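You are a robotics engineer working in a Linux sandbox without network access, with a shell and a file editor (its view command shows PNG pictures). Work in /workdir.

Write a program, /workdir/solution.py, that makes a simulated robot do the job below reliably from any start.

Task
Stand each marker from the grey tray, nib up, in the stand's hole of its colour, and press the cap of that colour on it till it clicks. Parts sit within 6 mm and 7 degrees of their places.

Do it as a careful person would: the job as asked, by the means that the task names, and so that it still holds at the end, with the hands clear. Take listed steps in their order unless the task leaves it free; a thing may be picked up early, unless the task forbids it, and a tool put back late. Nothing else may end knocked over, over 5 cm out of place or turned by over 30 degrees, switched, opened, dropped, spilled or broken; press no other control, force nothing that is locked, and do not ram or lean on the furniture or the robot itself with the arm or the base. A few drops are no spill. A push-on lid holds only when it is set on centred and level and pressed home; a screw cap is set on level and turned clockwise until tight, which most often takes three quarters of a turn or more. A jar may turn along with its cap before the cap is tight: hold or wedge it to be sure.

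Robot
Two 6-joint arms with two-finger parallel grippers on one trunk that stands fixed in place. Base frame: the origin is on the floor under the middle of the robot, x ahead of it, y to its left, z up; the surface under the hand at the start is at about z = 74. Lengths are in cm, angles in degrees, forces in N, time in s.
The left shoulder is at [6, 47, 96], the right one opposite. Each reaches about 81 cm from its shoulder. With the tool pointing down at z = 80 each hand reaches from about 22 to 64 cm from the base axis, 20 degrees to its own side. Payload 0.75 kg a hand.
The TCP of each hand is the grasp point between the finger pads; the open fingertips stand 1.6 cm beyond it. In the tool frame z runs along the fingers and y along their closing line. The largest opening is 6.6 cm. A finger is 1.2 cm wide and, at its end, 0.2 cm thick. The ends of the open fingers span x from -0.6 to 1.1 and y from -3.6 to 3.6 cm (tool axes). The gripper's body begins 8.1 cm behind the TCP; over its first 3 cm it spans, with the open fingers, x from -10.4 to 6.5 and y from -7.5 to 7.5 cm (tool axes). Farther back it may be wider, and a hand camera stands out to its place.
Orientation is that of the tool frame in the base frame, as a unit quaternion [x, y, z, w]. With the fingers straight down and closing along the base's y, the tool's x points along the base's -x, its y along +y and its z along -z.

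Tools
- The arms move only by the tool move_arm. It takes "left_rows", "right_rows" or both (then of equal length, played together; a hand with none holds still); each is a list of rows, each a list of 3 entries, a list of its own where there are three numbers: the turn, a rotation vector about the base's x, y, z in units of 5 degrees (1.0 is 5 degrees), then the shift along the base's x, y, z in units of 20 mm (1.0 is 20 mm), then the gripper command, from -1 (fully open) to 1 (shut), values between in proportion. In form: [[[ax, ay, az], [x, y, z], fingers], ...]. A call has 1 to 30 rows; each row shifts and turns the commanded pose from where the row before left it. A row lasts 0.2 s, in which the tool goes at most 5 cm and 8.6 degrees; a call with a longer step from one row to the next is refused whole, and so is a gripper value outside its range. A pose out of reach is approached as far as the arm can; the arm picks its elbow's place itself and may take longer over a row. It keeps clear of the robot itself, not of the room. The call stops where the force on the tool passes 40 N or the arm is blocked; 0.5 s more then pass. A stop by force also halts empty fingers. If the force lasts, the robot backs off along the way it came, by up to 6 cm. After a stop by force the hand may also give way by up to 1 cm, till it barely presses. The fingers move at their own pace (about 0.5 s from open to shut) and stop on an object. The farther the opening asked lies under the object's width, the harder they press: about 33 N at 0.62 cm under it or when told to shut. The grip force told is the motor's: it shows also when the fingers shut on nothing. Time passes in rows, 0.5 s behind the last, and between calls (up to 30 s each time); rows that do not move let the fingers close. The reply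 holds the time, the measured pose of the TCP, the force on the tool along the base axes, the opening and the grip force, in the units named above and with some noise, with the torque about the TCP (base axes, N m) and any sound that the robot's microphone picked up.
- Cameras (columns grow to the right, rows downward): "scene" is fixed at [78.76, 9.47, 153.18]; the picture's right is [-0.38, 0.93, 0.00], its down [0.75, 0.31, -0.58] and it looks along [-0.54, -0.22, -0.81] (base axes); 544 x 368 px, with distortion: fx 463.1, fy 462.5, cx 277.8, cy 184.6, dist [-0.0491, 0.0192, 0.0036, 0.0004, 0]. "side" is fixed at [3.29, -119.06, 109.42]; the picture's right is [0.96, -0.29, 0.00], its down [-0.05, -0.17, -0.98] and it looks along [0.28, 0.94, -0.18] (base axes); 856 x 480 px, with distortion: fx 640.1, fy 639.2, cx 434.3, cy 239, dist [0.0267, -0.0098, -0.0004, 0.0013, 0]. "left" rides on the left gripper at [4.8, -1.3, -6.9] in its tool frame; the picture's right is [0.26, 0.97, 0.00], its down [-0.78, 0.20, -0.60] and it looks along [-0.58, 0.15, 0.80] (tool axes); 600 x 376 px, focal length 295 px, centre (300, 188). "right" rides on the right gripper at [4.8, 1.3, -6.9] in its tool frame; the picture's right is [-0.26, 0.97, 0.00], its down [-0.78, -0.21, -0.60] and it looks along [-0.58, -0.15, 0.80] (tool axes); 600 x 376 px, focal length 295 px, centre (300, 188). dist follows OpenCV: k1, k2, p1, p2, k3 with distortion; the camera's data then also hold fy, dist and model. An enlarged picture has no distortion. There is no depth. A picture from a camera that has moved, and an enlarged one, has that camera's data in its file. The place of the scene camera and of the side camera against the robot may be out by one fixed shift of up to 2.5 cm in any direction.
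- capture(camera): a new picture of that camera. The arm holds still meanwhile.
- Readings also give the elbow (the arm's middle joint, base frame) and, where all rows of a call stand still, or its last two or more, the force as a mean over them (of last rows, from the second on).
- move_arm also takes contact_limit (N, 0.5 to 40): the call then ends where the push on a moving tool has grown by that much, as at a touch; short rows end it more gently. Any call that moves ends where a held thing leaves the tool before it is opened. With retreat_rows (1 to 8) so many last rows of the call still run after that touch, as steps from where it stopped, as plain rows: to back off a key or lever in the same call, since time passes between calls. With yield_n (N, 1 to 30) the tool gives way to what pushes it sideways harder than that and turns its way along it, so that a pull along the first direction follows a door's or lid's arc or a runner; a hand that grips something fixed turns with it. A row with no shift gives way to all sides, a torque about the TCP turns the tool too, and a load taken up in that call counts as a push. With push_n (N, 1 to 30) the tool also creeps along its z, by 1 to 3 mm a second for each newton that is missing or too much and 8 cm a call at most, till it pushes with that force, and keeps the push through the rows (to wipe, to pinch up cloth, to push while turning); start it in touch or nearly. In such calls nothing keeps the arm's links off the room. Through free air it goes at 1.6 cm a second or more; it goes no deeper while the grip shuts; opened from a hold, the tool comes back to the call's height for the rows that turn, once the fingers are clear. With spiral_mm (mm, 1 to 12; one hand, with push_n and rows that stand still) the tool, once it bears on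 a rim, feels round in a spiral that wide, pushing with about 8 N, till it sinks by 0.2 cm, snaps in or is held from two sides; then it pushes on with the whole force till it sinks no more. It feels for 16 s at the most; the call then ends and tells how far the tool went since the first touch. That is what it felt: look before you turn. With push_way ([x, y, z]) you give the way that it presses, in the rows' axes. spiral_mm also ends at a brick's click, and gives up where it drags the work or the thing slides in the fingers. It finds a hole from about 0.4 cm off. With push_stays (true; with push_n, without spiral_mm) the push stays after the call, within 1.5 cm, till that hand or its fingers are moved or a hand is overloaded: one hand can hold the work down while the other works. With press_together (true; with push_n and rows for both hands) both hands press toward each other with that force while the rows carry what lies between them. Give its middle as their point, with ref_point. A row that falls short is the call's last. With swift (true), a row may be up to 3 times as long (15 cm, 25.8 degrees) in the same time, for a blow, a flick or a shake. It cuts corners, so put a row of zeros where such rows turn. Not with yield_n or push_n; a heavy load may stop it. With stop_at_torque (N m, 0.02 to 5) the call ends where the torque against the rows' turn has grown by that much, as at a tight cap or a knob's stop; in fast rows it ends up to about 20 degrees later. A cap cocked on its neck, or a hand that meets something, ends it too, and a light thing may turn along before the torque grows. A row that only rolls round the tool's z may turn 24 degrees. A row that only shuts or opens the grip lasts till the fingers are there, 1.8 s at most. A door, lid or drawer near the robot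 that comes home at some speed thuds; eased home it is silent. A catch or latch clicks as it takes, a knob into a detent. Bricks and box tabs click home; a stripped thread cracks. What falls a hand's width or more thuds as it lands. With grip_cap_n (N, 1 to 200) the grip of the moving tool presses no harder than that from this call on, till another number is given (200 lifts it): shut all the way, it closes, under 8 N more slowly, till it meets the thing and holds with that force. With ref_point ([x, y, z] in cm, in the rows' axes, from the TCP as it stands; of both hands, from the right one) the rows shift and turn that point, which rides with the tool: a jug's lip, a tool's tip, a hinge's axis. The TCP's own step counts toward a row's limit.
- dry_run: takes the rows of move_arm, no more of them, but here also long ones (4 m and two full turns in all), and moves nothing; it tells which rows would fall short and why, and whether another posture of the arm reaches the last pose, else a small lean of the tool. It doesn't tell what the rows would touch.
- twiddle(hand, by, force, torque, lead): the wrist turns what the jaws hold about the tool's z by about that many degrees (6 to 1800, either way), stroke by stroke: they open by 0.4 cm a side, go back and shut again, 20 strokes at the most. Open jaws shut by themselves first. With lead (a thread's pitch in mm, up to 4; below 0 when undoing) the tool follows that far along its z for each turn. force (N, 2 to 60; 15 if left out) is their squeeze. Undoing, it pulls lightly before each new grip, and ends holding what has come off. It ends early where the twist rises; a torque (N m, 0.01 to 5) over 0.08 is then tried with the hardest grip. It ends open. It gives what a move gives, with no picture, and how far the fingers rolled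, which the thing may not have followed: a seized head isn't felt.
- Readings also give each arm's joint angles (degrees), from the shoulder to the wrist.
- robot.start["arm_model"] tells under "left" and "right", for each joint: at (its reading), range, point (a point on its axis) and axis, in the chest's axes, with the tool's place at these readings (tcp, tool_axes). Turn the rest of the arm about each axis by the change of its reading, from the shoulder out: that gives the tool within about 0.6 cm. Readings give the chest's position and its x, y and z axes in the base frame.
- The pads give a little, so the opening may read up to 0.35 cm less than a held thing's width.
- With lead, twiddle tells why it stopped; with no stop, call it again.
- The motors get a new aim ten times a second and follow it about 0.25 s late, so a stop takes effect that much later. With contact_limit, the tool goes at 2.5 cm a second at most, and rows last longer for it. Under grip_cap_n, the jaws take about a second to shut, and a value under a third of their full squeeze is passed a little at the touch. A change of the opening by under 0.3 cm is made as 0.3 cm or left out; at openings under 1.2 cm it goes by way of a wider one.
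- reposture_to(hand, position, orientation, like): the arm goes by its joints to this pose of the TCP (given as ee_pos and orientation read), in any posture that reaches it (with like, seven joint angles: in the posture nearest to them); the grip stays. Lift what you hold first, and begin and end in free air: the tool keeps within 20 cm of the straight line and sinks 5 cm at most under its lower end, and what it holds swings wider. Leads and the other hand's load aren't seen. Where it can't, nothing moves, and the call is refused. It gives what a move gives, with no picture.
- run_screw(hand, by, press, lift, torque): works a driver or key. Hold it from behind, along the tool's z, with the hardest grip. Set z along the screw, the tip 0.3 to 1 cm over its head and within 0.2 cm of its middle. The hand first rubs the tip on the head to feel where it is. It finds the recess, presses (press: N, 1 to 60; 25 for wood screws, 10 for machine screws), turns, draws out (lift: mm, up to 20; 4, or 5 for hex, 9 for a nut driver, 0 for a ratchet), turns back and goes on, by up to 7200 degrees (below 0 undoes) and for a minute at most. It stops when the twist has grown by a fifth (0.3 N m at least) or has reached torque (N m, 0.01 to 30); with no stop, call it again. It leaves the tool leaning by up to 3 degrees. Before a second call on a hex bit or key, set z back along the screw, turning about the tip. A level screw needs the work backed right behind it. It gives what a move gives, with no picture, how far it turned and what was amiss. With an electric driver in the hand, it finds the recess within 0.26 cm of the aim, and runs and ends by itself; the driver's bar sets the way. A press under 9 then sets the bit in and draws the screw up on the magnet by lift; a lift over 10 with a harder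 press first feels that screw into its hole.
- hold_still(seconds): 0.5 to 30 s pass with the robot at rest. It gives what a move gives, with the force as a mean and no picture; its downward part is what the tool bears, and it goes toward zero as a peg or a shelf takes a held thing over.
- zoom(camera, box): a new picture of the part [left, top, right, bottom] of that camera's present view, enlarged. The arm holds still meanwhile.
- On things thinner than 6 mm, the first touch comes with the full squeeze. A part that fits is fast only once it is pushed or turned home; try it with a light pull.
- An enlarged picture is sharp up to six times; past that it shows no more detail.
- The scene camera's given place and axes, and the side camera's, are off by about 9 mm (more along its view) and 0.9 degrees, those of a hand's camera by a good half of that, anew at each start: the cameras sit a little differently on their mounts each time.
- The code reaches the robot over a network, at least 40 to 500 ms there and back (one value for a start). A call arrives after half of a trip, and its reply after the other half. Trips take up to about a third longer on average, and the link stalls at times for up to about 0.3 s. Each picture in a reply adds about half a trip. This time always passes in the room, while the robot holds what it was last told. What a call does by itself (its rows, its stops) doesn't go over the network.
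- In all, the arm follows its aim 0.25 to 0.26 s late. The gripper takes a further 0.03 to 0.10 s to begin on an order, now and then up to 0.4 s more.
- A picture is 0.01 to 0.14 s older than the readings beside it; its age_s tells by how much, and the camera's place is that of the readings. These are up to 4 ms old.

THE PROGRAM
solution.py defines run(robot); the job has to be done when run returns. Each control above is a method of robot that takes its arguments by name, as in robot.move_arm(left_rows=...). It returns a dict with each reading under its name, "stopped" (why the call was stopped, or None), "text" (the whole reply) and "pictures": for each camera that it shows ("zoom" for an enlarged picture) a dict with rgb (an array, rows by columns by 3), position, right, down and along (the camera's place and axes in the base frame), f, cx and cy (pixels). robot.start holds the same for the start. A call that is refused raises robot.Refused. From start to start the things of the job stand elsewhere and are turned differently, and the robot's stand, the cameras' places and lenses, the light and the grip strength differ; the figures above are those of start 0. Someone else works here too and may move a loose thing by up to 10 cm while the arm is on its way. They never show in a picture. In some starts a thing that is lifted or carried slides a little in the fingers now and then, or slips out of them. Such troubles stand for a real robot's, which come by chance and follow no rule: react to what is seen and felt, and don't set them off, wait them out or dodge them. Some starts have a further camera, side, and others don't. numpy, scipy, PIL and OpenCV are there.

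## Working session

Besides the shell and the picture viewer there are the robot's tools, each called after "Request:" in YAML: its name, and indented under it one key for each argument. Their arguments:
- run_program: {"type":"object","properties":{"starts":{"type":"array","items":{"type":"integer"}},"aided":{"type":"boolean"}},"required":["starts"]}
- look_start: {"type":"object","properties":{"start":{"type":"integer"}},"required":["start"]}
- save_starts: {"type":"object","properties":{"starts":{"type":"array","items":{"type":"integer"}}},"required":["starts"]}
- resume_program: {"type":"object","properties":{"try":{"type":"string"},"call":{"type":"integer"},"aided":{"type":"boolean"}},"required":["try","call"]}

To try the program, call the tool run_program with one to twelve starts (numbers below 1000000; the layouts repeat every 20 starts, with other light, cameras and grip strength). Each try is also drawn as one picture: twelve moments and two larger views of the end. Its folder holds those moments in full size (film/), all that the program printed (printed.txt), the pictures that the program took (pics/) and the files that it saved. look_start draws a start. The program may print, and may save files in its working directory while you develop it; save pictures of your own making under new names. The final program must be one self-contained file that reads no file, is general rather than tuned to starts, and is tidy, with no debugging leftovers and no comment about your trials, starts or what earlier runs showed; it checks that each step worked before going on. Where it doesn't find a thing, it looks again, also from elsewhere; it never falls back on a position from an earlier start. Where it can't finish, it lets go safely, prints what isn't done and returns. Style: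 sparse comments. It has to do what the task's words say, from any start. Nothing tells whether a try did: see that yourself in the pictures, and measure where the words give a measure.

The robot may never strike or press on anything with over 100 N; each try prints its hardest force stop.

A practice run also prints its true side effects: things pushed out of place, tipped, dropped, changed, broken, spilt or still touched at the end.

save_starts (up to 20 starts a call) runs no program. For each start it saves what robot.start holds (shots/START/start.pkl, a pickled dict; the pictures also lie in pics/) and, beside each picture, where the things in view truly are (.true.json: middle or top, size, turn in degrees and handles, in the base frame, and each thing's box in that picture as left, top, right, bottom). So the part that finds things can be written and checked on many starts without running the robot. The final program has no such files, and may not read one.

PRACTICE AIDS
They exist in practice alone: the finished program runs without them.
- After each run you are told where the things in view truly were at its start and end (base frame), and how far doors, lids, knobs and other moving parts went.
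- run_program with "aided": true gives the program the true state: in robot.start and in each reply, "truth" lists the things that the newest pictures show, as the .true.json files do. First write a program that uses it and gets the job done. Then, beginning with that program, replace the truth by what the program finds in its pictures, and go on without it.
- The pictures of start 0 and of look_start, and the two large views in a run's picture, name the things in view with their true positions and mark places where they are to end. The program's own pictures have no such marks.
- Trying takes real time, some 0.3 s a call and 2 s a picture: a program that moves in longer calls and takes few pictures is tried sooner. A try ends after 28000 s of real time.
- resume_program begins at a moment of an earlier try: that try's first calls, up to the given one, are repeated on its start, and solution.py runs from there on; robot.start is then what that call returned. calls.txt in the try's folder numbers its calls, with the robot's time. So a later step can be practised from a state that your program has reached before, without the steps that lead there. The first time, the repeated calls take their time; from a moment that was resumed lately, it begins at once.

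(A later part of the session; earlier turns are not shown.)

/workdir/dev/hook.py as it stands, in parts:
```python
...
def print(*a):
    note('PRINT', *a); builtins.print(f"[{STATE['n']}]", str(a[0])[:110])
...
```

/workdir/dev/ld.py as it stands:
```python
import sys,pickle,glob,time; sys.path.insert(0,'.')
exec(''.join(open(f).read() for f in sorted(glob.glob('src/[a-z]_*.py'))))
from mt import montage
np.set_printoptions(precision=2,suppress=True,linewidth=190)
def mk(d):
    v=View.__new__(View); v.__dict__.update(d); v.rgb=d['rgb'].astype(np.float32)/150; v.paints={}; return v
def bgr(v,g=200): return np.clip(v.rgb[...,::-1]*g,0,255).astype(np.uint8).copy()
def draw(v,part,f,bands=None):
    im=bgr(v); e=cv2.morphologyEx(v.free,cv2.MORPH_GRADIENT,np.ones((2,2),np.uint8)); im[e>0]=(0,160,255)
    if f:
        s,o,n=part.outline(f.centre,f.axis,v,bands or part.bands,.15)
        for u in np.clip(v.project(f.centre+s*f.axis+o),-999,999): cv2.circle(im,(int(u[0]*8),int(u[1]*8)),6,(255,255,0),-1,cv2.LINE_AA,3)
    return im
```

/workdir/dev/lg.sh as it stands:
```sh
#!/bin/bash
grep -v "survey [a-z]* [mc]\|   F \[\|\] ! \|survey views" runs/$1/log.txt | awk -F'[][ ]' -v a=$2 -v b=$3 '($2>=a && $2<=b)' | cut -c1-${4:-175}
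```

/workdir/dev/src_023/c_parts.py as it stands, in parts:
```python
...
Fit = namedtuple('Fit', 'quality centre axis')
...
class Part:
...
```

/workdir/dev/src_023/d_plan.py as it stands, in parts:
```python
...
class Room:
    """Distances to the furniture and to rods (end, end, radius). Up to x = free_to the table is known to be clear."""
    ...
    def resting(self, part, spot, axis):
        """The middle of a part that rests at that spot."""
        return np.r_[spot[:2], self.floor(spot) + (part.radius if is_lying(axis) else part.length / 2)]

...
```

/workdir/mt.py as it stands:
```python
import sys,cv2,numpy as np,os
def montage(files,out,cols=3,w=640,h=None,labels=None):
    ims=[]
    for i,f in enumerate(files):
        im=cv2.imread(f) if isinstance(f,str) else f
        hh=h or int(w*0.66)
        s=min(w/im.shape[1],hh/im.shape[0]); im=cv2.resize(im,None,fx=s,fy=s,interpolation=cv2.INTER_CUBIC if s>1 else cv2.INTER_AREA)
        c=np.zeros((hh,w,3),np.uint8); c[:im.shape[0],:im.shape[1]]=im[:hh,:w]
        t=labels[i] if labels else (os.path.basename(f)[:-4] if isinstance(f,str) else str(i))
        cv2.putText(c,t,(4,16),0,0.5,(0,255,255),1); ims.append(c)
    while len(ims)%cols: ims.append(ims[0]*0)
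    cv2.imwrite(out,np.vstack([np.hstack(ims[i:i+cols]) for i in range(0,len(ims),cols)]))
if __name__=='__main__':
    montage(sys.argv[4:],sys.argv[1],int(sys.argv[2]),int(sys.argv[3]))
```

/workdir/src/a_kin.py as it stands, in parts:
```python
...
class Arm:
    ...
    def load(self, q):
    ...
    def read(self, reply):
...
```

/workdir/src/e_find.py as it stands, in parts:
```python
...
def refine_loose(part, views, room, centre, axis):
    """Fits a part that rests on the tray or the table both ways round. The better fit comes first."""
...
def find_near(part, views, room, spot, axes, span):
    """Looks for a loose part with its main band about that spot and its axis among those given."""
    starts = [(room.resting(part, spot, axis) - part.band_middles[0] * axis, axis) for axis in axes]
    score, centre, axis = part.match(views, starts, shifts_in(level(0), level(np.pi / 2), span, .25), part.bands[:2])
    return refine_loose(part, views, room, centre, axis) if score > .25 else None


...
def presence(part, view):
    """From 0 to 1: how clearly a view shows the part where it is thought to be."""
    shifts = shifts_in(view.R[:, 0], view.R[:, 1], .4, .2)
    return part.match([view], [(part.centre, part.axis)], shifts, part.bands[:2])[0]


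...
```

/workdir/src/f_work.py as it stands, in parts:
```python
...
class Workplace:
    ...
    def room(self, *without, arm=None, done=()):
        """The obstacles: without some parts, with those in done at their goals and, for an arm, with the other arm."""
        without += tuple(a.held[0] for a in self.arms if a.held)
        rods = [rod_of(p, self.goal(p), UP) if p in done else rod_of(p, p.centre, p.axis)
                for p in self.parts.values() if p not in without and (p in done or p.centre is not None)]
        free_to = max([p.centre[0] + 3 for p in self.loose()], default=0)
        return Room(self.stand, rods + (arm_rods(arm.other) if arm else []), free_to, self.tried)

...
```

Request:
run_program:
  starts: [130,142,144,145,146,147,148,153]
  aided: true

```text
start 130: the program ran to its end; ended at 1517 s after 704 calls; force stops 0; side effects: none; picture: runs/024_start130/film.png
truly, at the start (base frame, cm): yellow sketch marker middle [39.3, 14.7, 75.2], turned -78.0 degrees; pink sketch marker middle [45.2, -12.6, 75.2], turned -78.0 degrees; purple sketch marker middle [37.5, 23.5, 75.2], turned -78.0 degrees; orange sketch marker middle [47.1, -21.4, 75.2], turned -78.0 degrees; black whiteboard marker middle [37.7, 19.0, 75.3], turned -78.0 degrees; blue whiteboard marker middle [47.3, -26.0, 75.3], turned -78.0 degrees; red whiteboard marker middle [35.8, 27.8, 75.2], turned -78.0 degrees; green whiteboard marker middle [45.4, -17.2, 75.3], turned -78.0 degrees; black cap middle [32.9, -20.0, 74.8], turned 71.0 degrees; blue cap middle [39.2, -0.5, 75.2], turned -63.0 degrees; red cap middle [36.3, -6.6, 75.2], turned -98.0 degrees; green cap middle [51.5, 35.3, 74.8], turned 173.0 degrees; yellow cap middle [40.7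, -26.8, 75.2], turned 122.0 degrees; pink cap middle [35.7, 8.9, 75.1], turned -56.0 degrees; purple cap middle [33.0, 10.8, 75.1], turned -126.0 degrees; orange cap middle [39.9, 35.6, 74.7], turned 53.0 degrees
truly, at the end (base frame, cm): yellow sketch marker middle [45.6, 9.1, 81.6], turned -102.0 degrees; pink sketch marker middle [46.6, 4.4, 81.6], turned -49.0 degrees; purple sketch marker middle [47.6, -0.3, 81.6], turned -102.0 degrees; orange sketch marker middle [48.6, -5.0, 81.7], turned -8.0 degrees; black whiteboard marker middle [50.3, 10.2, 82.5], turned -103.0 degrees; blue whiteboard marker middle [51.4, 5.5, 82.5], turned -77.0 degrees; red whiteboard marker middle [52.2, 0.8, 82.6], turned -104.0 degrees; green whiteboard marker middle [53.3, -4.0, 82.6], turned -75.0 degrees; black cap middle [50.2, 10.2, 87.6], turned 176.0 degrees; blue cap middle [51.3, 5.5, 87.6], turned -157.0 degrees; red cap middle [52.2, 0.8, 87.6], turned 172.0 degrees; green cap middle [53.2, -4.0, 87.6], turned 163.0 degrees; yellow cap middle [45.6, 9.1, 87.5], turned 163.0 degrees; pink cap middle [46.6, 4.4, 87.5], turned 163.0 degrees; purple cap middle [47.6, -0.3, 87.5], turned 140.0 degrees; orange cap middle [48.6, -4.9, 87.5], turned 163.0 degrees
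[332] the black cap is not where it was
[704] All markers stand in their holes with their caps on.

start 142: the program ran to its end; ended at 1408 s after 628 calls; force stops 0; side effects: none; picture: runs/024_start142/film.png
truly, at the start (base frame, cm): yellow sketch marker middle [47.2, 7.5, 75.1], turned -90.0 degrees; pink sketch marker middle [47.2, -20.5, 75.1], turned -90.0 degrees; purple sketch marker middle [47.2, 16.5, 75.1], turned -90.0 degrees; orange sketch marker middle [47.2, -29.5, 75.1], turned -90.0 degrees; black whiteboard marker middle [46.5, 12.0, 75.2], turned -90.0 degrees; blue whiteboard marker middle [46.5, -34.0, 75.2], turned -90.0 degrees; red whiteboard marker middle [46.5, 21.0, 75.2], turned -90.0 degrees; green whiteboard marker middle [46.5, -25.0, 75.2], turned -90.0 degrees; black cap middle [36.8, -14.0, 74.8], turned -129.0 degrees; blue cap middle [42.5, -10.0, 75.2], turned 40.0 degrees; red cap middle [41.3, -17.5, 75.2], turned 91.0 degrees; green cap middle [37.4, -30.9, 74.8], turned -99.0 degrees; yellow cap middle [45.6, -15.5, 75.1], turned 160.0 degrees; pink cap middle [46.1, -5.8, 75.1], turned 50.0 degrees; purple cap middle [55.8, -21.5, 75.1], turned -17.0 degrees; orange cap middle [37.6, 2.9, 74.7], turned -101.0 degrees
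truly, at the end (base frame, cm): yellow sketch marker middle [52.4, 0.9, 81.5], turned -107.0 degrees; pink sketch marker middle [52.3, -3.9, 81.5], turned -70.0 degrees; purple sketch marker middle [52.6, -8.7, 81.5], turned -120.0 degrees; orange sketch marker middle [52.4, -13.5, 81.5], turned -82.0 degrees; black whiteboard marker middle [57.0, 0.8, 82.4], turned -147.0 degrees; blue whiteboard marker middle [57.0, -4.1, 82.4], turned -75.0 degrees; red whiteboard marker middle [57.1, -8.8, 82.4], turned -122.0 degrees; green whiteboard marker middle [57.1, -13.5, 82.4], turned -74.0 degrees; black cap middle [57.0, 0.8, 87.4], turned -153.0 degrees; blue cap middle [57.0, -4.1, 87.4], turned -166.0 degrees; red cap middle [57.1, -8.8, 87.4], turned -162.0 degrees; green cap middle [57.1, -13.5, 87.4], turned -164.0 degrees; yellow cap middle [52.4, 0.9, 87.4], turned -164.0 degrees; pink cap middle [52.4, -3.9, 87.4], turned -163.0 degrees; purple cap middle [52.6, -8.8, 87.4], turned 175.0 degrees; orange cap middle [52.4, -13.5, 87.4], turned -162.0 degrees
[628] All markers stand in their holes with their caps on.

start 144: the program ran to its end; ended at 1463 s after 671 calls; force stops 0; side effects: none; picture: runs/024_start144/film.png
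truly, at the start (base frame, cm): yellow sketch marker middle [47.2, 12.5, 75.1], turned -90.0 degrees; pink sketch marker middle [47.2, -15.5, 75.1], turned -90.0 degrees; purple sketch marker middle [47.2, 21.5, 75.1], turned -90.0 degrees; orange sketch marker middle [47.2, -24.5, 75.1], turned -90.0 degrees; black whiteboard marker middle [46.5, 17.0, 75.2], turned -90.0 degrees; blue whiteboard marker middle [46.5, -29.0, 75.2], turned -90.0 degrees; red whiteboard marker middle [46.5, 26.0, 75.2], turned -90.0 degrees; green whiteboard marker middle [46.5, -20.0, 75.2], turned -90.0 degrees; black cap middle [36.8, 25.8, 74.8], turned -110.0 degrees; blue cap middle [44.7, 31.3, 74.8], turned 162.0 degrees; red cap middle [37.2, -21.5, 74.8], turned 77.0 degrees; green cap middle [42.9, 9.5, 75.2], turned 68.0 degrees; yellow cap middle [47.0, -7.9, 75.1], turned 104.0 degrees; pink cap middle [36.5, 1.2, 74.7], turned 8.0 degrees; purple cap middle [54.9, 16.7, 75.1], turned -63.0 degrees; orange cap middle [42.4, -12.1, 75.1], turned 39.0 degrees
truly, at the end (base frame, cm): yellow sketch marker middle [52.4, 5.8, 81.5], turned -103.0 degrees; pink sketch marker middle [52.3, 1.0, 81.5], turned -65.0 degrees; purple sketch marker middle [52.3, -3.8, 81.5], turned -116.0 degrees; orange sketch marker middle [52.4, -8.7, 81.5], turned -71.0 degrees; black whiteboard marker middle [57.1, 5.6, 82.4], turned -107.0 degrees; blue whiteboard marker middle [56.9, 0.9, 82.4], turned -73.0 degrees; red whiteboard marker middle [57.0, -3.8, 82.4], turned -117.0 degrees; green whiteboard marker middle [57.0, -8.7, 82.4], turned -74.0 degrees; black cap middle [57.1, 5.6, 87.4], turned 162.0 degrees; blue cap middle [56.9, 0.9, 87.4], turned 130.0 degrees; red cap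 middle [57.0, -3.8, 87.4], turned -126.0 degrees; green cap middle [57.0, -8.7, 87.4], turned 160.0 degrees; yellow cap middle [52.4, 5.8, 87.4], turned -154.0 degrees; pink cap middle [52.3, 1.0, 87.4], turned 120.0 degrees; purple cap middle [52.4, -3.8, 87.4], turned 99.0 degrees; orange cap middle [52.4, -8.7, 87.4], turned -166.0 degrees
[671] All markers stand in their holes with their caps on.

start 145: the program ran to its end; ended at 1567 s after 701 calls; force stops 0; side effects: none; picture: runs/024_start145/film.png
truly, at the start (base frame, cm): yellow sketch marker middle [37.2, 7.5, 75.1], turned -90.0 degrees; pink sketch marker middle [37.2, -20.5, 75.1], turned -90.0 degrees; purple sketch marker middle [37.2, 16.5, 75.1], turned -90.0 degrees; orange sketch marker middle [37.2, -29.5, 75.1], turned -90.0 degrees; black whiteboard marker middle [36.5, 12.0, 75.2], turned -90.0 degrees; blue whiteboard marker middle [36.5, -34.0, 75.2], turned -90.0 degrees; red whiteboard marker middle [36.5, 21.0, 75.2], turned -90.0 degrees; green whiteboard marker middle [36.5, -25.0, 75.2], turned -90.0 degrees; black cap middle [34.3, -16.8, 75.2], turned -175.0 degrees; blue cap middle [27.3, 3.1, 74.8], turned -178.0 degrees; red cap middle [26.9, -36.4, 74.8], turned -58.0 degrees; green cap middle [27.5, -9.3, 74.8], turned 88.0 degrees; yellow cap middle [46.0, -18.3, 75.1], turned 7.0 degrees; pink cap middle [27.3, 6.3, 74.7], turned 88.0 degrees; purple cap middle [29.1, 26.2, 74.7], turned -179.0 degrees; orange cap middle [46.3, -23.4, 75.1], turned 38.0 degrees
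truly, at the end (base frame, cm): yellow sketch marker middle [42.6, 0.9, 81.5], turned -110.0 degrees; pink sketch marker middle [42.6, -3.8, 81.5], turned -78.0 degrees; purple sketch marker middle [42.4, -8.5, 81.5], turned -127.0 degrees; orange sketch marker middle [42.5, -13.4, 81.5], turned -84.0 degrees; black whiteboard marker middle [47.1, 1.0, 82.4], turned -104.0 degrees; blue whiteboard marker middle [47.1, -3.9, 82.4], turned -77.0 degrees; red whiteboard marker middle [47.1, -8.6, 82.4], turned -129.0 degrees; green whiteboard marker middle [47.1, -13.5, 82.4], turned -88.0 degrees; black cap middle [47.1, 1.0, 87.4], turned -166.0 degrees; blue cap middle [47.1, -3.9, 87.4], turned 164.0 degrees; red cap middle [47.1, -8.6, 87.4], turned -168.0 degrees; green cap middle [47.1, -13.5, 87.4], turned -165.0 degrees; yellow cap middle [42.6, 0.9, 87.4], turned -165.0 degrees; pink cap middle [42.6, -3.8, 87.4], turned 166.0 degrees; purple cap middle [42.5, -8.5, 87.4], turned 165.0 degrees; orange cap middle [42.5, -13.4, 87.4], turned 166.0 degrees
[190] the fingers missed the blue cap
[701] All markers stand in their holes with their caps on.

start 146: the program ran to its end; ended at 1488 s after 688 calls; force stops 0; side effects: none; picture: runs/024_start146/film.png
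truly, at the start (base frame, cm): yellow sketch marker middle [47.2, 7.5, 75.1], turned -90.0 degrees; pink sketch marker middle [47.2, -20.5, 75.1], turned -90.0 degrees; purple sketch marker middle [47.2, 16.5, 75.1], turned -90.0 degrees; orange sketch marker middle [47.2, -29.5, 75.1], turned -90.0 degrees; black whiteboard marker middle [46.5, 12.0, 75.2], turned -90.0 degrees; blue whiteboard marker middle [46.5, -34.0, 75.2], turned -90.0 degrees; red whiteboard marker middle [46.5, 21.0, 75.2], turned -90.0 degrees; green whiteboard marker middle [46.5, -25.0, 75.2], turned -90.0 degrees; black cap middle [46.5, 3.6, 75.2], turned -130.0 degrees; blue cap middle [56.1, 6.6, 75.2], turned -159.0 degrees; red cap middle [36.9, -2.6, 74.8], turned 70.0 degrees; green cap middle [36.0, 17.2, 74.8], turned 20.0 degrees; yellow cap middle [42.1, -12.9, 75.1], turned 132.0 degrees; pink cap middle [37.7, -10.8, 74.7], turned -95.0 degrees; purple cap middle [42.7, 4.6, 75.1], turned 77.0 degrees; orange cap middle [56.1, -18.7, 75.1], turned 125.0 degrees
truly, at the end (base frame, cm): yellow sketch marker middle [52.3, 0.6, 81.5], turned -113.0 degrees; pink sketch marker middle [52.2, -4.2, 81.5], turned -76.0 degrees; purple sketch marker middle [52.3, -9.0, 81.5], turned -125.0 degrees; orange sketch marker middle [52.4, -13.7, 81.5], turned -83.0 degrees; black whiteboard marker middle [56.9, 0.7, 82.4], turned -117.0 degrees; blue whiteboard marker middle [57.0, -4.2, 82.4], turned -77.0 degrees; red whiteboard marker middle [57.0, -8.9, 82.4], turned -126.0 degrees; green whiteboard marker middle [56.9, -13.8, 82.4], turned -75.0 degrees; black cap middle [56.9, 0.7, 87.4], turned -162.0 degrees; blue cap middle [57.0, -4.2, 87.4], turned 112.0 degrees;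 red cap middle [57.0, -8.9, 87.4], turned -168.0 degrees; green cap middle [56.9, -13.8, 87.4], turned -157.0 degrees; yellow cap middle [52.3, 0.5, 87.4], turned -169.0 degrees; pink cap middle [52.3, -4.2, 87.4], turned -150.0 degrees; purple cap middle [52.3, -9.0, 87.4], turned 153.0 degrees; orange cap middle [52.5, -13.7, 87.4], turned -168.0 degrees
[688] All markers stand in their holes with their caps on.

start 147: the program ran to its end; ended at 2412 s after 1243 calls; force stops 0; side effects: none; picture: runs/024_start147/film.png
truly, at the start (base frame, cm): yellow sketch marker middle [42.2, 22.5, 75.1], turned -90.0 degrees; pink sketch marker middle [42.2, -5.5, 75.1], turned -90.0 degrees; purple sketch marker middle [42.2, 31.5, 75.1], turned -90.0 degrees; orange sketch marker middle [42.2, -14.5, 75.1], turned -90.0 degrees; black whiteboard marker middle [41.5, 27.0, 75.2], turned -90.0 degrees; blue whiteboard marker middle [41.5, -19.0, 75.2], turned -90.0 degrees; red whiteboard marker middle [41.5, 36.0, 75.2], turned -90.0 degrees; green whiteboard marker middle [41.5, -10.0, 75.2], turned -90.0 degrees; black cap middle [31.9, -15.8, 74.8], turned 72.0 degrees; blue cap middle [39.9, 17.1, 75.2], turned -154.0 degrees; red cap middle [32.2, -20.0, 74.8], turned 81.0 degrees; green cap middle [49.8, 26.2, 75.2], turned -86.0 degrees; yellow cap middle [32.6, -10.1, 74.7], turned 83.0 degrees; pink cap middle [38.7, 3.0, 75.1], turned 85.0 degrees; purple cap middle [40.9, 9.8, 75.1], turned 155.0 degrees; orange cap middle [49.9, 37.8, 75.1], turned -27.0 degrees
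truly, at the end (base frame, cm): yellow sketch marker middle [47.7, 15.7, 81.5], turned -98.0 degrees; pink sketch marker middle [47.7, 10.8, 81.5], turned -68.0 degrees; purple sketch marker middle [47.6, 6.1, 81.5], turned -106.0 degrees; orange sketch marker middle [47.6, 1.2, 81.5], turned -76.0 degrees; black whiteboard marker middle [52.3, 15.6, 82.4], turned -95.0 degrees; blue whiteboard marker middle [52.3, 10.8, 82.4], turned -63.0 degrees; red whiteboard marker middle [52.3, 6.0, 82.4], turned -105.0 degrees; green whiteboard marker middle [52.3, 1.3, 82.4], turned -25.0 degrees; black cap middle [13.1, -12.9, 5.4], turned 48.0 degrees; blue cap middle [52.3, 10.8, 87.4], turned 164.0 degrees; red cap middle [52.3, 6.0, 87.4], turned -149.0 degrees; green cap middle [52.3, 1.3, 87.4], turned 172.0 degrees; yellow cap middle [47.7, 15.7, 87.4], turned -147.0 degrees; pink cap middle [47.8, 10.8, 87.4], turned 175.0 degrees; purple cap middle [47.6, 6.1, 87.4], turned -167.0 degrees; orange cap middle [47.6, 1.2, 87.4], turned 158.0 degrees
[118] the black cap is not where it was
[390] the black cap was not found
[423] the black cap was not found
[461] the black cap is not where it was
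[494] the black cap was not found
[527] the black cap was not found
[879] no way to take the black cap
[912] no way to take the black cap
[945] no way to take the black cap
[978] no way to take the black cap
[1011] no way to take the black cap
[1044] no way to take the black cap
[1077] no way to take the black cap
[1110] no way to take the black cap
[1143] no way to take the black cap
[1176] no way to take the black cap
[1209] no way to take the black cap
[1242] no way to take the black cap
[1243] Not done: black cap

start 148: the program ran to its end; ended at 1747 s after 715 calls; force stops 0; side effects: none; picture: runs/024_start148/film.png
truly, at the start (base frame, cm): yellow sketch marker middle [42.2, 7.5, 75.1], turned -90.0 degrees; pink sketch marker middle [42.2, -20.5, 75.1], turned -90.0 degrees; purple sketch marker middle [42.2, 16.5, 75.1], turned -90.0 degrees; orange sketch marker middle [42.2, -29.5, 75.1], turned -90.0 degrees; black whiteboard marker middle [41.5, 12.0, 75.2], turned -90.0 degrees; blue whiteboard marker middle [41.5, -34.0, 75.2], turned -90.0 degrees; red whiteboard marker middle [41.5, 21.0, 75.2], turned -90.0 degrees; green whiteboard marker middle [41.5, -25.0, 75.2], turned -90.0 degrees; black cap middle [36.4, -7.7, 75.2], turned -5.0 degrees; blue cap middle [51.2, 9.6, 75.2], turned 15.0 degrees; red cap middle [37.0, 4.1, 75.2], turned 26.0 degrees; green cap middle [40.2, -7.5, 75.2], turned -12.0 degrees; yellow cap middle [32.1, -7.0, 74.7], turned 93.0 degrees; pink cap middle [51.4, -21.9, 75.1], turned -163.0 degrees; purple cap middle [32.0, -15.2, 74.7], turned 115.0 degrees; orange cap middle [32.3, 15.7, 74.7], turned -106.0 degrees
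truly, at the end (base frame, cm): yellow sketch marker middle [47.4, 0.8, 81.5], turned -111.0 degrees; pink sketch marker middle [47.2, -3.9, 81.5], turned -77.0 degrees; purple sketch marker middle [47.3, -8.6, 81.5], turned -122.0 degrees; orange sketch marker middle [47.3, -13.5, 81.5], turned -83.0 degrees; black whiteboard marker middle [52.0, 0.8, 82.4], turned -116.0 degrees; blue whiteboard marker middle [52.0, -4.0, 82.4], turned -73.0 degrees; red whiteboard marker middle [51.9, -8.7, 82.4], turned -123.0 degrees; green whiteboard marker middle [52.1, -13.5, 82.4], turned -85.0 degrees; black cap middle [52.0, 0.8, 87.4], turned -166.0 degrees; blue cap middle [52.0, -4.0, 87.4], turned 154.0 degrees; red cap middle [51.9, -8.7, 87.4], turned 114.0 degrees; green cap middle [52.1, -13.5, 87.4], turned -175.0 degrees; yellow cap middle [47.4, 0.8, 87.4], turned -164.0 degrees; pink cap middle [47.3, -3.9, 87.4], turned -166.0 degrees; purple cap middle [47.4, -8.6, 87.4], turned -153.0 degrees; orange cap middle [47.3, -13.5, 87.4], turned 156.0 degrees
[181] the fingers missed the blue cap
[715] All markers stand in their holes with their caps on.

start 153: the program ran to its end; ended at 1326 s after 620 calls; force stops 0; side effects: none; picture: runs/024_start153/film.png
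truly, at the start (base frame, cm): yellow sketch marker middle [42.2, 17.5, 75.1], turned -90.0 degrees; pink sketch marker middle [42.2, -10.5, 75.1], turned -90.0 degrees; purple sketch marker middle [42.2, 26.5, 75.1], turned -90.0 degrees; orange sketch marker middle [42.2, -19.5, 75.1], turned -90.0 degrees; black whiteboard marker middle [41.5, 22.0, 75.2], turned -90.0 degrees; blue whiteboard marker middle [41.5, -24.0, 75.2], turned -90.0 degrees; red whiteboard marker middle [41.5, 31.0, 75.2], turned -90.0 degrees; green whiteboard marker middle [41.5, -15.0, 75.2], turned -90.0 degrees; black cap middle [51.1, -16.2, 75.2], turned 98.0 degrees; blue cap middle [35.7, 9.1, 75.2], turned -46.0 degrees; red cap middle [39.4, -3.5, 75.2], turned 38.0 degrees; green cap middle [41.0, 11.0, 76.1], turned 90.0 degrees; yellow cap middle [32.5, -29.6, 74.7], turned 29.0 degrees; pink cap middle [49.9, -26.2, 75.1], turned -175.0 degrees; purple cap middle [45.5, 36.2, 74.7], turned -173.0 degrees; orange cap middle [40.7, -0.3, 75.1], turned -45.0 degrees
truly, at the end (base frame, cm): yellow sketch marker middle [47.4, 10.8, 81.5], turned -103.0 degrees; pink sketch marker middle [47.5, 5.9, 81.5], turned -62.0 degrees; purple sketch marker middle [47.3, 1.1, 81.5], turned -102.0 degrees; orange sketch marker middle [47.3, -3.8, 81.5], turned -75.0 degrees; black whiteboard marker middle [52.0, 10.7, 82.4], turned -106.0 degrees; blue whiteboard marker middle [51.9, 5.8, 82.4], turned -68.0 degrees; red whiteboard marker middle [52.0, 1.0, 82.4], turned -102.0 degrees; green whiteboard marker middle [52.1, -3.7, 82.4], turned -74.0 degrees; black cap middle [52.0, 10.7, 87.4], turned -155.0 degrees; blue cap middle [51.9, 5.8, 87.4], turned 165.0 degrees; red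 cap middle [52.0, 1.0, 87.4], turned -144.0 degrees; green cap middle [52.1, -3.7, 87.4], turned 155.0 degrees; yellow cap middle [47.4, 10.8, 87.4], turned -156.0 degrees; pink cap middle [47.5, 5.9, 87.4], turned 100.0 degrees; purple cap middle [47.3, 1.1, 87.4], turned 167.0 degrees; orange cap middle [47.3, -3.8, 87.4], turned 142.0 degrees
[620] All markers stand in their holes with their caps on.
```

```bash
cd /workdir && dev/lg.sh 024_start147 60 160 200; grep "black cap" runs/024_start147/log.txt | grep -v PRINT | cut -c1-200 | head -20; echo; dev/lg.sh 024_start145 175 232 200; echo; dev/lg.sh 024_start148 165 228 200; grep -h presence runs/024*/log.txt | awk '{print $NF, $4,$5}' | sort -n | head -12
```

```text
[80 212s] near red marker q 1.16 c [41.58 36.29 74.98] yaw -0 tilt 90.1 | err [ 0.08  0.29 -0.22] tyaw -90.0 ttilt 90 cert 1.32 m 1.16
[80 212s] > take red marker left cost 0.1 gap 0.51 open 2.68 c [1.09 0.   1.29] tilt 20 q [-14.  39.  95.  -5.  66. -11.]
[86 222s] settle 4 [ 0.06 -0.01  0.03] 0.28
[87 222s] presence red marker 0.55
[91 228s] < take 1.49
[96 244s] stand  [ 0.02 -0.05  0.    0.  ]
[98 244s] held red marker q 0.72 c [52.41  6.24 87.63] yaw 173 tilt 0.2 | err [ 0.51  0.34 -0.17] tyaw -105.0 ttilt 1 slid [-0.06  0.01  0.06] [ 0.01  0.06 -0.04]
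[101 249s] < bring [52.4   6.37 80.78] high 0.06
[102 252s] < bring [52.4   6.37 79.08] high 0.12
[103 254s] < bring [52.4   6.37 76.63] high 0.09
[103 254s] > let_go 1.49 [51.6   6.59 83.89] [ -52.   44.   95.  121.   42. -143.]
[107 258s] standing red marker q 0.75 c [52.48  6.39 82.29] yaw -6 tilt 0.8 | err [ 0.48  0.39 -0.11] tyaw -105.0 ttilt 0 off [0.09 0.02 0.08]
[107 258s] > shift black cap
[112 277s] near black cap q 0.94 c [ 32.34 -15.71  74.52] yaw 72 tilt 89.8 | err [ 0.44  0.09 -0.28] tyaw 72.0 ttilt 91 cert 0.16 m 0.18
[114 283s] near black cap q 0.75 c [ 32.58 -15.65  74.53] yaw 72 tilt 90.1 | err [ 0.68  0.15 -0.27] tyaw 72.0 ttilt 91 cert 0.29 m 0.13
[116 288s] near-bad black cap q 0.42 c [ 33.36 -16.18  74.55] yaw 89 tilt 90.2 | err [ 1.46 -0.38 -0.25] tyaw 72.0 ttilt 91 
[116 288s] > look_aside black cap
[118 293s] near-bad black cap q 0.36 c [ 33.31 -16.23  74.58] yaw 86 tilt 90.0 | err [ 1.41 -0.43 -0.22] tyaw 72.0 ttilt 91 
[118 293s] < look_aside False
[118 293s] PRINT the black cap is not where it was
[118 293s] > survey 
[155 371s] near red cap q 0.91 c [ 32.7  -19.71  74.61] yaw 81 tilt 89.9 | err [ 0.5   0.29 -0.19] tyaw 81.0 ttilt 91 cert 0.31 m 0.29
[155 371s] > take red cap right cost 0.4 gap 0.38 open 4.50 c [0.65 0.   0.88] end q [  46.   29.  114.    0.   37. -125.]
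[159 376s] presence red cap 1.00
[78 191s] survey black cap q 0.59 c [ 32.29 -15.7   74.56] yaw -106 tilt 91.7 | err [ 0.39  0.1  -0.24] tyaw 72.0 ttilt 91 cert 0.02 m 0.11
[107 258s] > shift black cap
[112 277s] near black cap q 0.94 c [ 32.34 -15.71  74.52] yaw 72 tilt 89.8 | err [ 0.44  0.09 -0.28] tyaw 72.0 ttilt 91 cert 0.16 m 0.18
[114 283s] near black cap q 0.75 c [ 32.58 -15.65  74.53] yaw 72 tilt 90.1 | err [ 0.68  0.15 -0.27] tyaw 72.0 ttilt 91 cert 0.29 m 0.13
[116 288s] near-bad black cap q 0.42 c [ 33.36 -16.18  74.55] yaw 89 tilt 90.2 | err [ 1.46 -0.38 -0.25] tyaw 72.0 ttilt 91 
[116 288s] > look_aside black cap
[118 293s] near-bad black cap q 0.36 c [ 33.31 -16.23  74.58] yaw 86 tilt 90.0 | err [ 1.41 -0.43 -0.22] tyaw 72.0 ttilt 91 
[118 293s] ! shift the black cap is not where it was
[456 947s] survey black cap q 0.56 c [ 59.58 -32.35  74.59] yaw 91 tilt 90.1 | err [ 46.48 -19.45  69.19] tyaw 48.0 ttilt 91 cert 0.00 m 0.02
[459 960s] near-bad black cap q 0.42 c [ 59.56 -33.04  74.59] yaw 92 tilt 90.0 | err [ 46.46 -20.14  69.19] tyaw 48.0 ttilt 91 
[459 960s] > look_aside black cap
[461 964s] near-bad black cap q 0.50 c [ 59.64 -32.46  74.61] yaw 91 tilt 90.5 | err [ 46.54 -19.56  69.21] tyaw 48.0 ttilt 91 
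[879 1807s] survey black cap q 0.47 c [60.7  -3.05 74.58] yaw 1 tilt 90.0 | err [47.6   9.85 69.18] tyaw 48.0 ttilt 91 cert 0.00 m 0.02
[978 1971s] survey black cap q 0.53 c [59.42 -4.05 74.58] yaw -92 tilt 89.9 | err [46.32  8.85 69.18] tyaw 48.0 ttilt 91 cert 0.00 m 0.02
[1077 2135s] survey black cap q 0.53 c [59.41 -4.05 74.57] yaw -92 tilt 89.9 | err [46.31  8.85 69.17] tyaw 48.0 ttilt 91 cert 0.00 m 0.01
[1176 2298s] survey black cap q 0.47 c [60.68 -3.06 74.58] yaw 2 tilt 90.0 | err [47.58  9.84 69.18] tyaw 48.0 ttilt 91 cert 0.00 m 0.03

[178 420s] standing blue marker q 0.85 c [47.39 -4.12 82.54] yaw -9 tilt 0.4 | err [ 0.39 -0.12  0.14] tyaw -76.0 ttilt 0 off [0.02 0.06 0.1 ]
[183 442s] near blue cap q 0.95 c [27.61  2.94 74.84] yaw -90 tilt 90.0 | err [ 0.31 -0.16  0.04] tyaw -178.0 ttilt 91 cert 0.28 m 0.26
[183 442s] > take blue cap right cost 6.5 gap -0.24 open 2.68 c [0.4  0.   1.04] tilt 20 q [ 63.  43.  88.  17.  33. 140.]
[187 448s] presence blue cap 1.00
[190 454s] PRINT the fingers missed the blue cap
[190 454s] > survey 
[206 479s] stand wide8 [ 0.12  0.29  0.   -0.01]
[226 533s] near blue cap q 0.74 c [27.77  3.01 74.86] yaw -90 tilt 90.1 | err [ 0.47 -0.09  0.06] tyaw -178.0 ttilt 91 cert 0.49 m 0.20
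[226 533s] > take blue cap left cost 2.6 gap 0.08 open 2.38 c [0.4  0.37 1.12] tilt 0 q [-68.  42.  87.  13.  48.  14.]
[230 539s] presence blue cap 0.88

[169 447s] near blue cap q 0.84 c [51.94  9.48 75.06] yaw 15 tilt 91.7 | err [ 0.74 -0.22 -0.14] tyaw -15.0 ttilt 91 cert 0.23 m 0.22
[169 447s] > take blue cap left cost 1.0 gap 0.45 open 2.68 c [0.4  0.   0.97] tilt -10 q [-41.  62.  46.   7.  68. -59.]
[177 462s] settle 6 [ 0.02  0.03 -0.12] 0.25
[178 462s] presence blue cap 1.00
[181 469s] PRINT the fingers missed the blue cap
[181 469s] > survey 
[218 554s] near blue cap q 0.93 c [51.73  9.41 75.05] yaw 15 tilt 89.6 | err [ 0.53 -0.29 -0.15] tyaw -15.0 ttilt 91 cert 0.45 m 0.21
[218 554s] > take blue cap left cost 0.7 gap 0.30 open 4.50 c [0.4  0.   1.08] end q [ -33.   50.   76.  -31.   37. -115.]
[222 560s] presence blue cap 1.00
[224 565s] < take 3.34
[225 568s] > put_down blue cap
0.18 black cap
0.18 orange marker
0.27 yellow marker
0.33 yellow marker
0.34 purple marker
0.35 orange marker
0.36 black cap
0.36 orange marker
0.37 orange marker
0.37 orange marker
0.37 orange marker
0.37 orange marker
```

```bash
cd /workdir && python3 mt.py view/a1.jpg 2 800 runs/024_start147/o011[2468]_near_black_cap.jpg; sed -n 105,125p runs/024_start147/calls.txt | cut -c1-150; grep -n "F \[" runs/024_start147/log.txt | head -20 | cut -c1-200; ls runs/024_start147/s0*; cat dev/sv2.py | head -30
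```

```text
105 257.8 s move_arm
106 257.8 s zoom
107 258.0 s zoom
108 264.5 s move_arm
109 268.9 s move_arm
110 273.1 s move_arm
111 277.3 s move_arm
112 277.3 s zoom
113 282.7 s move_arm
114 282.8 s zoom
115 288.4 s move_arm
116 288.5 s zoom
117 293.1 s move_arm
118 293.2 s zoom
119 297.8 s move_arm
120 297.9 s capture
121 300.2 s move_arm
122 300.3 s capture
123 302.4 s move_arm
124 302.5 s capture
125 304.8 s move_arm
1:[3 14s] move_arm left   F [ 6.9 -7.   2.9] w 6.61
2:[11 32s] move_arm left   F [ 7.2 -7.  -3.6] w 6.61
3:[18 53s] move_arm left   F [-7.8  6.4  0.1] w 6.61
4:[24 72s] move_arm left   F [11.5 -4.2 -4.4] w 6.61
5:[28 90s] move_arm right   F [10.7 14.1  3.7] w 6.61
6:[30 95s] move_arm right   F [ 7.5  4.9 -1.6] w 6.61
7:[34 105s] move_arm right   F [ 9.7 11.8 -3.5] w 6.61
8:[35 109s] move_arm right   F [ 7.1  6.6 -0.1] w 6.61
9:[39 121s] move_arm right   F [-12.6  -7.1  -3.7] w 6.61
10:[41 128s] move_arm right   F [22.6 17.5 -2. ] w 6.61
11:[42 133s] move_arm right   F [ 9.7  9.  -0.3] w 6.61
13:[48 146s] move_arm right   F [10.6 16.2  3.9] w 6.61
14:[50 148s] move_arm right   F [11.8 13.5  2.8] w 6.61
15:[52 151s] move_arm right   F [17.3 11.3  3.1] w 6.61
16:[63 173s] move_arm left   F [ 6.2 -6.4  1.8] w 6.61
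17:[73 186s] move_arm left   F [10.  -1.9  1.3] w 6.61
48:[108 264s] move_arm left   F [ 9.8 -5.9 -2.1] w 2.59
58:[119 298s] move_arm right   F [ -6.1 -11.   -4.9] w 6.61
59:[121 300s] move_arm right   F [10.6 15.1  3.5] w 6.61
60:[123 302s] move_arm right   F [7.2 9.2 2.8] w 6.61
runs/024_start147/s0078.pkl
runs/024_start147/s0151.pkl
runs/024_start147/s0390.pkl
runs/024_start147/s0423.pkl
runs/024_start147/s0456.pkl
runs/024_start147/s0494.pkl
runs/024_start147/s0527.pkl
runs/024_start147/s0560.pkl
runs/024_start147/s0879.pkl
runs/024_start147/s0912.pkl
runs/024_start147/s0945.pkl
runs/024_start147/s0978.pkl
exec(open('dev/ld.py').read())
from multiprocessing import Pool
def one(fn):
  D,stand,T=pickle.load(open(fn,'rb')); V=[mk(d) for d in D]; room=Room(stand,[]); t0=time.time(); out=[]
  W=Workplace.__new__(Workplace); W.stand=stand; W.parts={(k,c):Part(k,c) for c in ORDER for k in('marker','cap')}
  T={(n.split()[-1],n.split()[0]):t for n,t in T.items()}; E=[]
  for k,p in W.parts.items():
    t=T.get(k)
    if not t or t['centre'][2]>79: p.placed=True; continue
    found=[(W.merit(p,f[0]),f) for f in find_anywhere(p,V,room) if f]
    m,f=max(found,key=lambda x:x[0],default=(0,None))
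    if m<=.4: out.append(f'{p.name} NONE({m:.2f})'); continue
    p.note(f,.3); E.append((p.kind=='marker',m,f[0].quality-f[1].quality)); e=norm(p.centre-t['centre'])
    dy=deg(wrap(heading(p.axis)-rad(t['yaw']+(90 if p.kind=='marker' else 0)))) if t['tilt']>45 else deg(np.arccos(p.axis[2]))
    if e>1.4 or (abs(dy)>8 and p.kind=="marker") or m<.52: out.append(f'{p.name} m{m:.2f} e{e:.1f} d{dy:.0f} z{p.axis[2]:.1f}')
  E=np.array(E)
  return f"{fn[5:]} {len(V)}v {time.time()-t0:.0f}s merit {E[:,1].min():.2f} markermargin {min(E[E[:,0]>0,2],default=9):.2f} "+'; '.join(out)
if __name__=='__main__':
  for l in Pool(2).imap(one,sys.argv[1:]): print(l,flush=True)
```

View /workdir/view/a1.jpg

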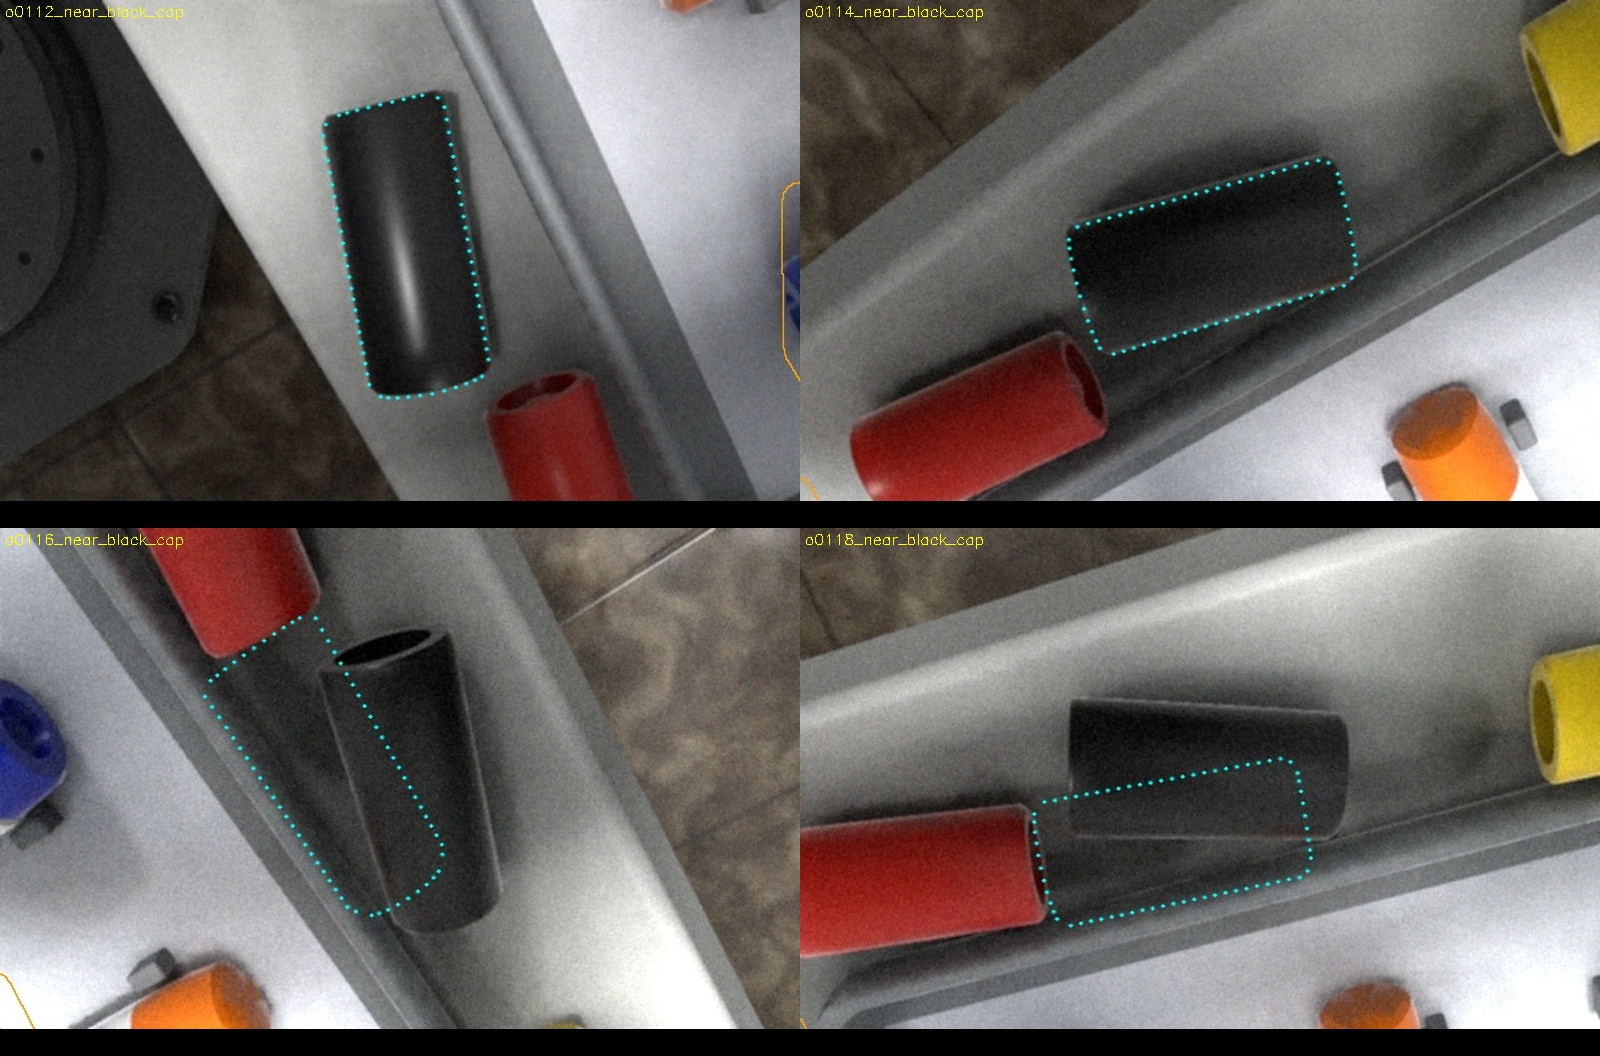

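```bash
cd /workdir && python3 - <<'E'
import pickle,glob
for fn in sorted(glob.glob('runs/024_start147/s0*.pkl'))[:3]:
    D,stand,T=pickle.load(open(fn,'rb')); print(fn,T['black cap']['centre'])
E
dev/lg.sh 024_start147 155 180 200; dev/lg.sh 024_start130 322 372 200; grep -h "near.* black cap" runs/01[0-9]*/log.txt runs/02*/log.txt | awk '{for(i=1;i<=NF;i++) if($i=="q") print $(i+1)}' | sort -n | awk '{a[NR]=$1} END{print NR; for(i=1;i<=NR;i+=int(NR/25)) printf "%s ", a[i]}'; ls runs/*/v*near_black_cap.pkl | wc -l;  ls runs/*/v*near_black_marker.pkl | wc -l
```

```text
runs/024_start147/s0078.pkl [31.9, -15.8, 74.8]
runs/024_start147/s0151.pkl [31.9, -15.8, 74.8]
runs/024_start147/s0390.pkl [13.1, -12.9, 5.4]
[155 371s] near red cap q 0.91 c [ 32.7  -19.71  74.61] yaw 81 tilt 89.9 | err [ 0.5   0.29 -0.19] tyaw 81.0 ttilt 91 cert 0.31 m 0.29
[155 371s] > take red cap right cost 0.4 gap 0.38 open 4.50 c [0.65 0.   0.88] end q [  46.   29.  114.    0.   37. -125.]
[159 376s] presence red cap 1.00
[162 382s] move_arm right  {'heard': 'thud'} F [-2.3 -2.2 -0.1] w 3.35
[162 382s] < take 3.35
[163 384s] > put_down red cap
[170 399s] < put_down 
[173 406s] near red cap q 0.92 c [ 52.73 -17.51  74.94] yaw 90 tilt 90.2 | err [ 0.53  0.39 -0.26] tyaw 90.0 ttilt 91 cert 0.64 m 0.33
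[173 406s] > take red cap right cost 1.0 gap 0.47 open 2.68 c [0.4  0.   0.97] tilt 10 q [ 36.  61.  48.  -8.  77. -52.]
[176 410s] presence red cap 1.00
[325 724s] standing black marker q 0.78 c [50.21 10.77 82.65] yaw -176 tilt 0.4 | err [0.01 0.57 0.15] tyaw -103.0 ttilt 0 off [-0.05 -0.01  0.07]
[330 738s] near-bad black cap NONE [32.3, -14.5, 74.8]
[330 738s] > look_aside black cap
[332 743s] near-bad black cap NONE [32.3, -14.5, 74.8]
[332 743s] < look_aside False
[332 743s] PRINT the black cap is not where it was
[332 743s] > survey 
[368 819s] near black cap q 0.96 c [ 32.63 -14.08  74.89] yaw 74 tilt 89.9 | err [0.33 0.42 0.09] tyaw 161.0 ttilt 91 cert 0.28 m 0.27
[368 819s] > take black cap right cost 0.3 gap 0.44 open 2.68 c [0.4  0.   1.04] tilt 20 q [ 54.  45.  82.  -7.  71. -16.]
[371 823s] presence black cap 0.38
125
0.35 0.46 0.69 0.75 0.80 0.82 0.84 0.84 0.85 0.86 0.88 0.89 0.90 0.90 0.91 0.92 0.93 0.94 0.94 0.95 0.95 0.96 0.96 0.97 0.97 120
62
```

```bash
cd /workdir && cat > dev/bk.py <<'E'
exec(open('dev/ld.py').read())
from multiprocessing import Pool
def one(fn):
    tag,kind,colour,D,args,t=pickle.load(open(fn,'rb'))
    if len(args)!=4: return None
    stand,spot,axes,span=args; part=Part(kind,colour); V=[mk(d) for d in D]; room=Room(stand,[])
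    if not hasattr(V[0],'free'): return None
    a=find_near(part,V,room,spot,axes,span)
    c=room.resting(part,spot,axes[0])-part.band_middles[0]*axes[0]
    b=refine_loose(part,V,room,c,axes[0])
    e=lambda f: (f[0].quality, norm((f[0].centre-t['centre'])[:2]) if t else -1, f[0].quality-f[1].quality) if f else (0,-1,0)
    return fn[5:],e(a),e(b)
if __name__=='__main__':
    R=[r for r in Pool(2).map(one,sys.argv[1:]) if r]
    print(len(R))
    for fn,a,b in R:
        if a[0]<.72 or b[0]>a[0]+.05 : print(fn,np.array(a),np.array(b))
E
time python3 dev/bk.py runs/01[2-9]*/v*near_black_*.pkl runs/02*/v*near_black_*.pkl
```

```text
162
023_start123/v0532_near_black_cap.pkl [ 0 -1  0] [ 0.   26.45  0.  ]
023_start123/v0534_near_black_cap.pkl [ 0 -1  0] [ 0.   23.98  0.  ]
023_start123/v0576_near_black_cap.pkl [ 0 -1  0] [ 0.35 46.22  0.35]
023_start123/v0578_near_black_cap.pkl [ 0.42 48.23  0.02] [ 0.35 46.39  0.01]
023_start123/v1446_near_black_cap.pkl [ 0.72 30.4   0.04] [ 0.49 29.49  0.12]
023_start123/v1496_near_black_cap.pkl [ 0.35 22.21  0.  ] [ 0.35 22.71  0.  ]
023_start124/v1013_near_black_marker.pkl [ 0.21 22.01  0.02] [ 0.21 22.01  0.02]
023_start124/v1015_near_black_marker.pkl [ 0.17 23.21  0.03] [ 0.17 23.22  0.02]
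024_start130/v0330_near_black_cap.pkl [ 0 -1  0] [0.   5.14 0.  ]
024_start130/v0332_near_black_cap.pkl [ 0 -1  0] [0.   5.14 0.  ]
024_start147/v0116_near_black_cap.pkl [0.42 1.45 0.04] [0.8  0.74 0.13]
024_start147/v0118_near_black_cap.pkl [0.39 1.47 0.04] [0.75 0.7  0.05]
024_start147/v0459_near_black_cap.pkl [ 0.42 50.64  0.02] [ 0.37 50.4   0.01]
024_start147/v0461_near_black_cap.pkl [ 0.51 50.5   0.06] [ 0.48 50.53  0.03]
real	0m6.648s
user	0m11.516s
sys	0m0.438s
```

```bash
cd /workdir && cat > dev/pv.py <<'E'
exec(open('dev/ld.py').read())
ims=[]
for fn in sys.argv[2:]:
    tag,kind,colour,D,(c,a),t=pickle.load(open(fn,'rb')); part=Part(kind,colour); v=mk(D[0])
    im=draw(v,part,Fit(1,c,a)); cv2.putText(im,fn[5:-4]+f' {presence(part,v):.2f}',(5,20),0,.55,(0,0,255),2); ims.append(cv2.resize(im,(600,376)))
while len(ims)%3: ims.append(ims[0]*0)
cv2.imwrite(sys.argv[1],np.vstack([np.hstack(ims[i:i+3]) for i in range(0,len(ims),3)]))
E
python3 dev/pv.py view/a1.jpg runs/024_start148/v0178_pres* runs/024_start148/v0222_pres* runs/024_start145/v0187_pres* $(grep presence runs/024*/log.txt | awk '{print $NF, $0}' | sort -n | head -6 | sed 's/^[0-9.]* \(runs[^:]*\)log.txt:\[\([0-9]*\) .*/\1 \2/' | awk '{printf "%sv%04d_pres*\n",$1,$2}'); python3 mt.py view/a2.jpg 2 700 runs/024_start148/o0169* runs/024_start148/o0218*; sed -n 168,183p runs/024_start148/calls.txt
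```

```text
168 447.3 s move_arm
169 447.7 s zoom
170 449.4 s move_arm
171 452.2 s move_arm
172 453.9 s move_arm
173 455.5 s move_arm
174 457.1 s move_arm
175 458.8 s move_arm
176 460.4 s move_arm
177 462.1 s move_arm
178 462.4 s capture
179 464.9 s move_arm
180 466.1 s move_arm
181 468.9 s move_arm
182 472.6 s move_arm
183 472.9 s captureTraceback (most recent call last):
  File "/workdir/dev/pv.py", line 5, in <module>
    im=draw(v,part,Fit(1,c,a)); cv2.putText(im,fn[5:-4]+f' {presence(part,v):.2f}',(5,20),0,.55,(0,0,255),2); ims.append(cv2.resize(im,(600,376)))
                                                            ~~~~~~~~^^^^^^^^
  File "<string>", line 954, in presence
  File "<string>", line 614, in match
  File "<string>", line 582, in outline
TypeError: unsupported operand type(s) for -: 'float' and 'NoneType'
```

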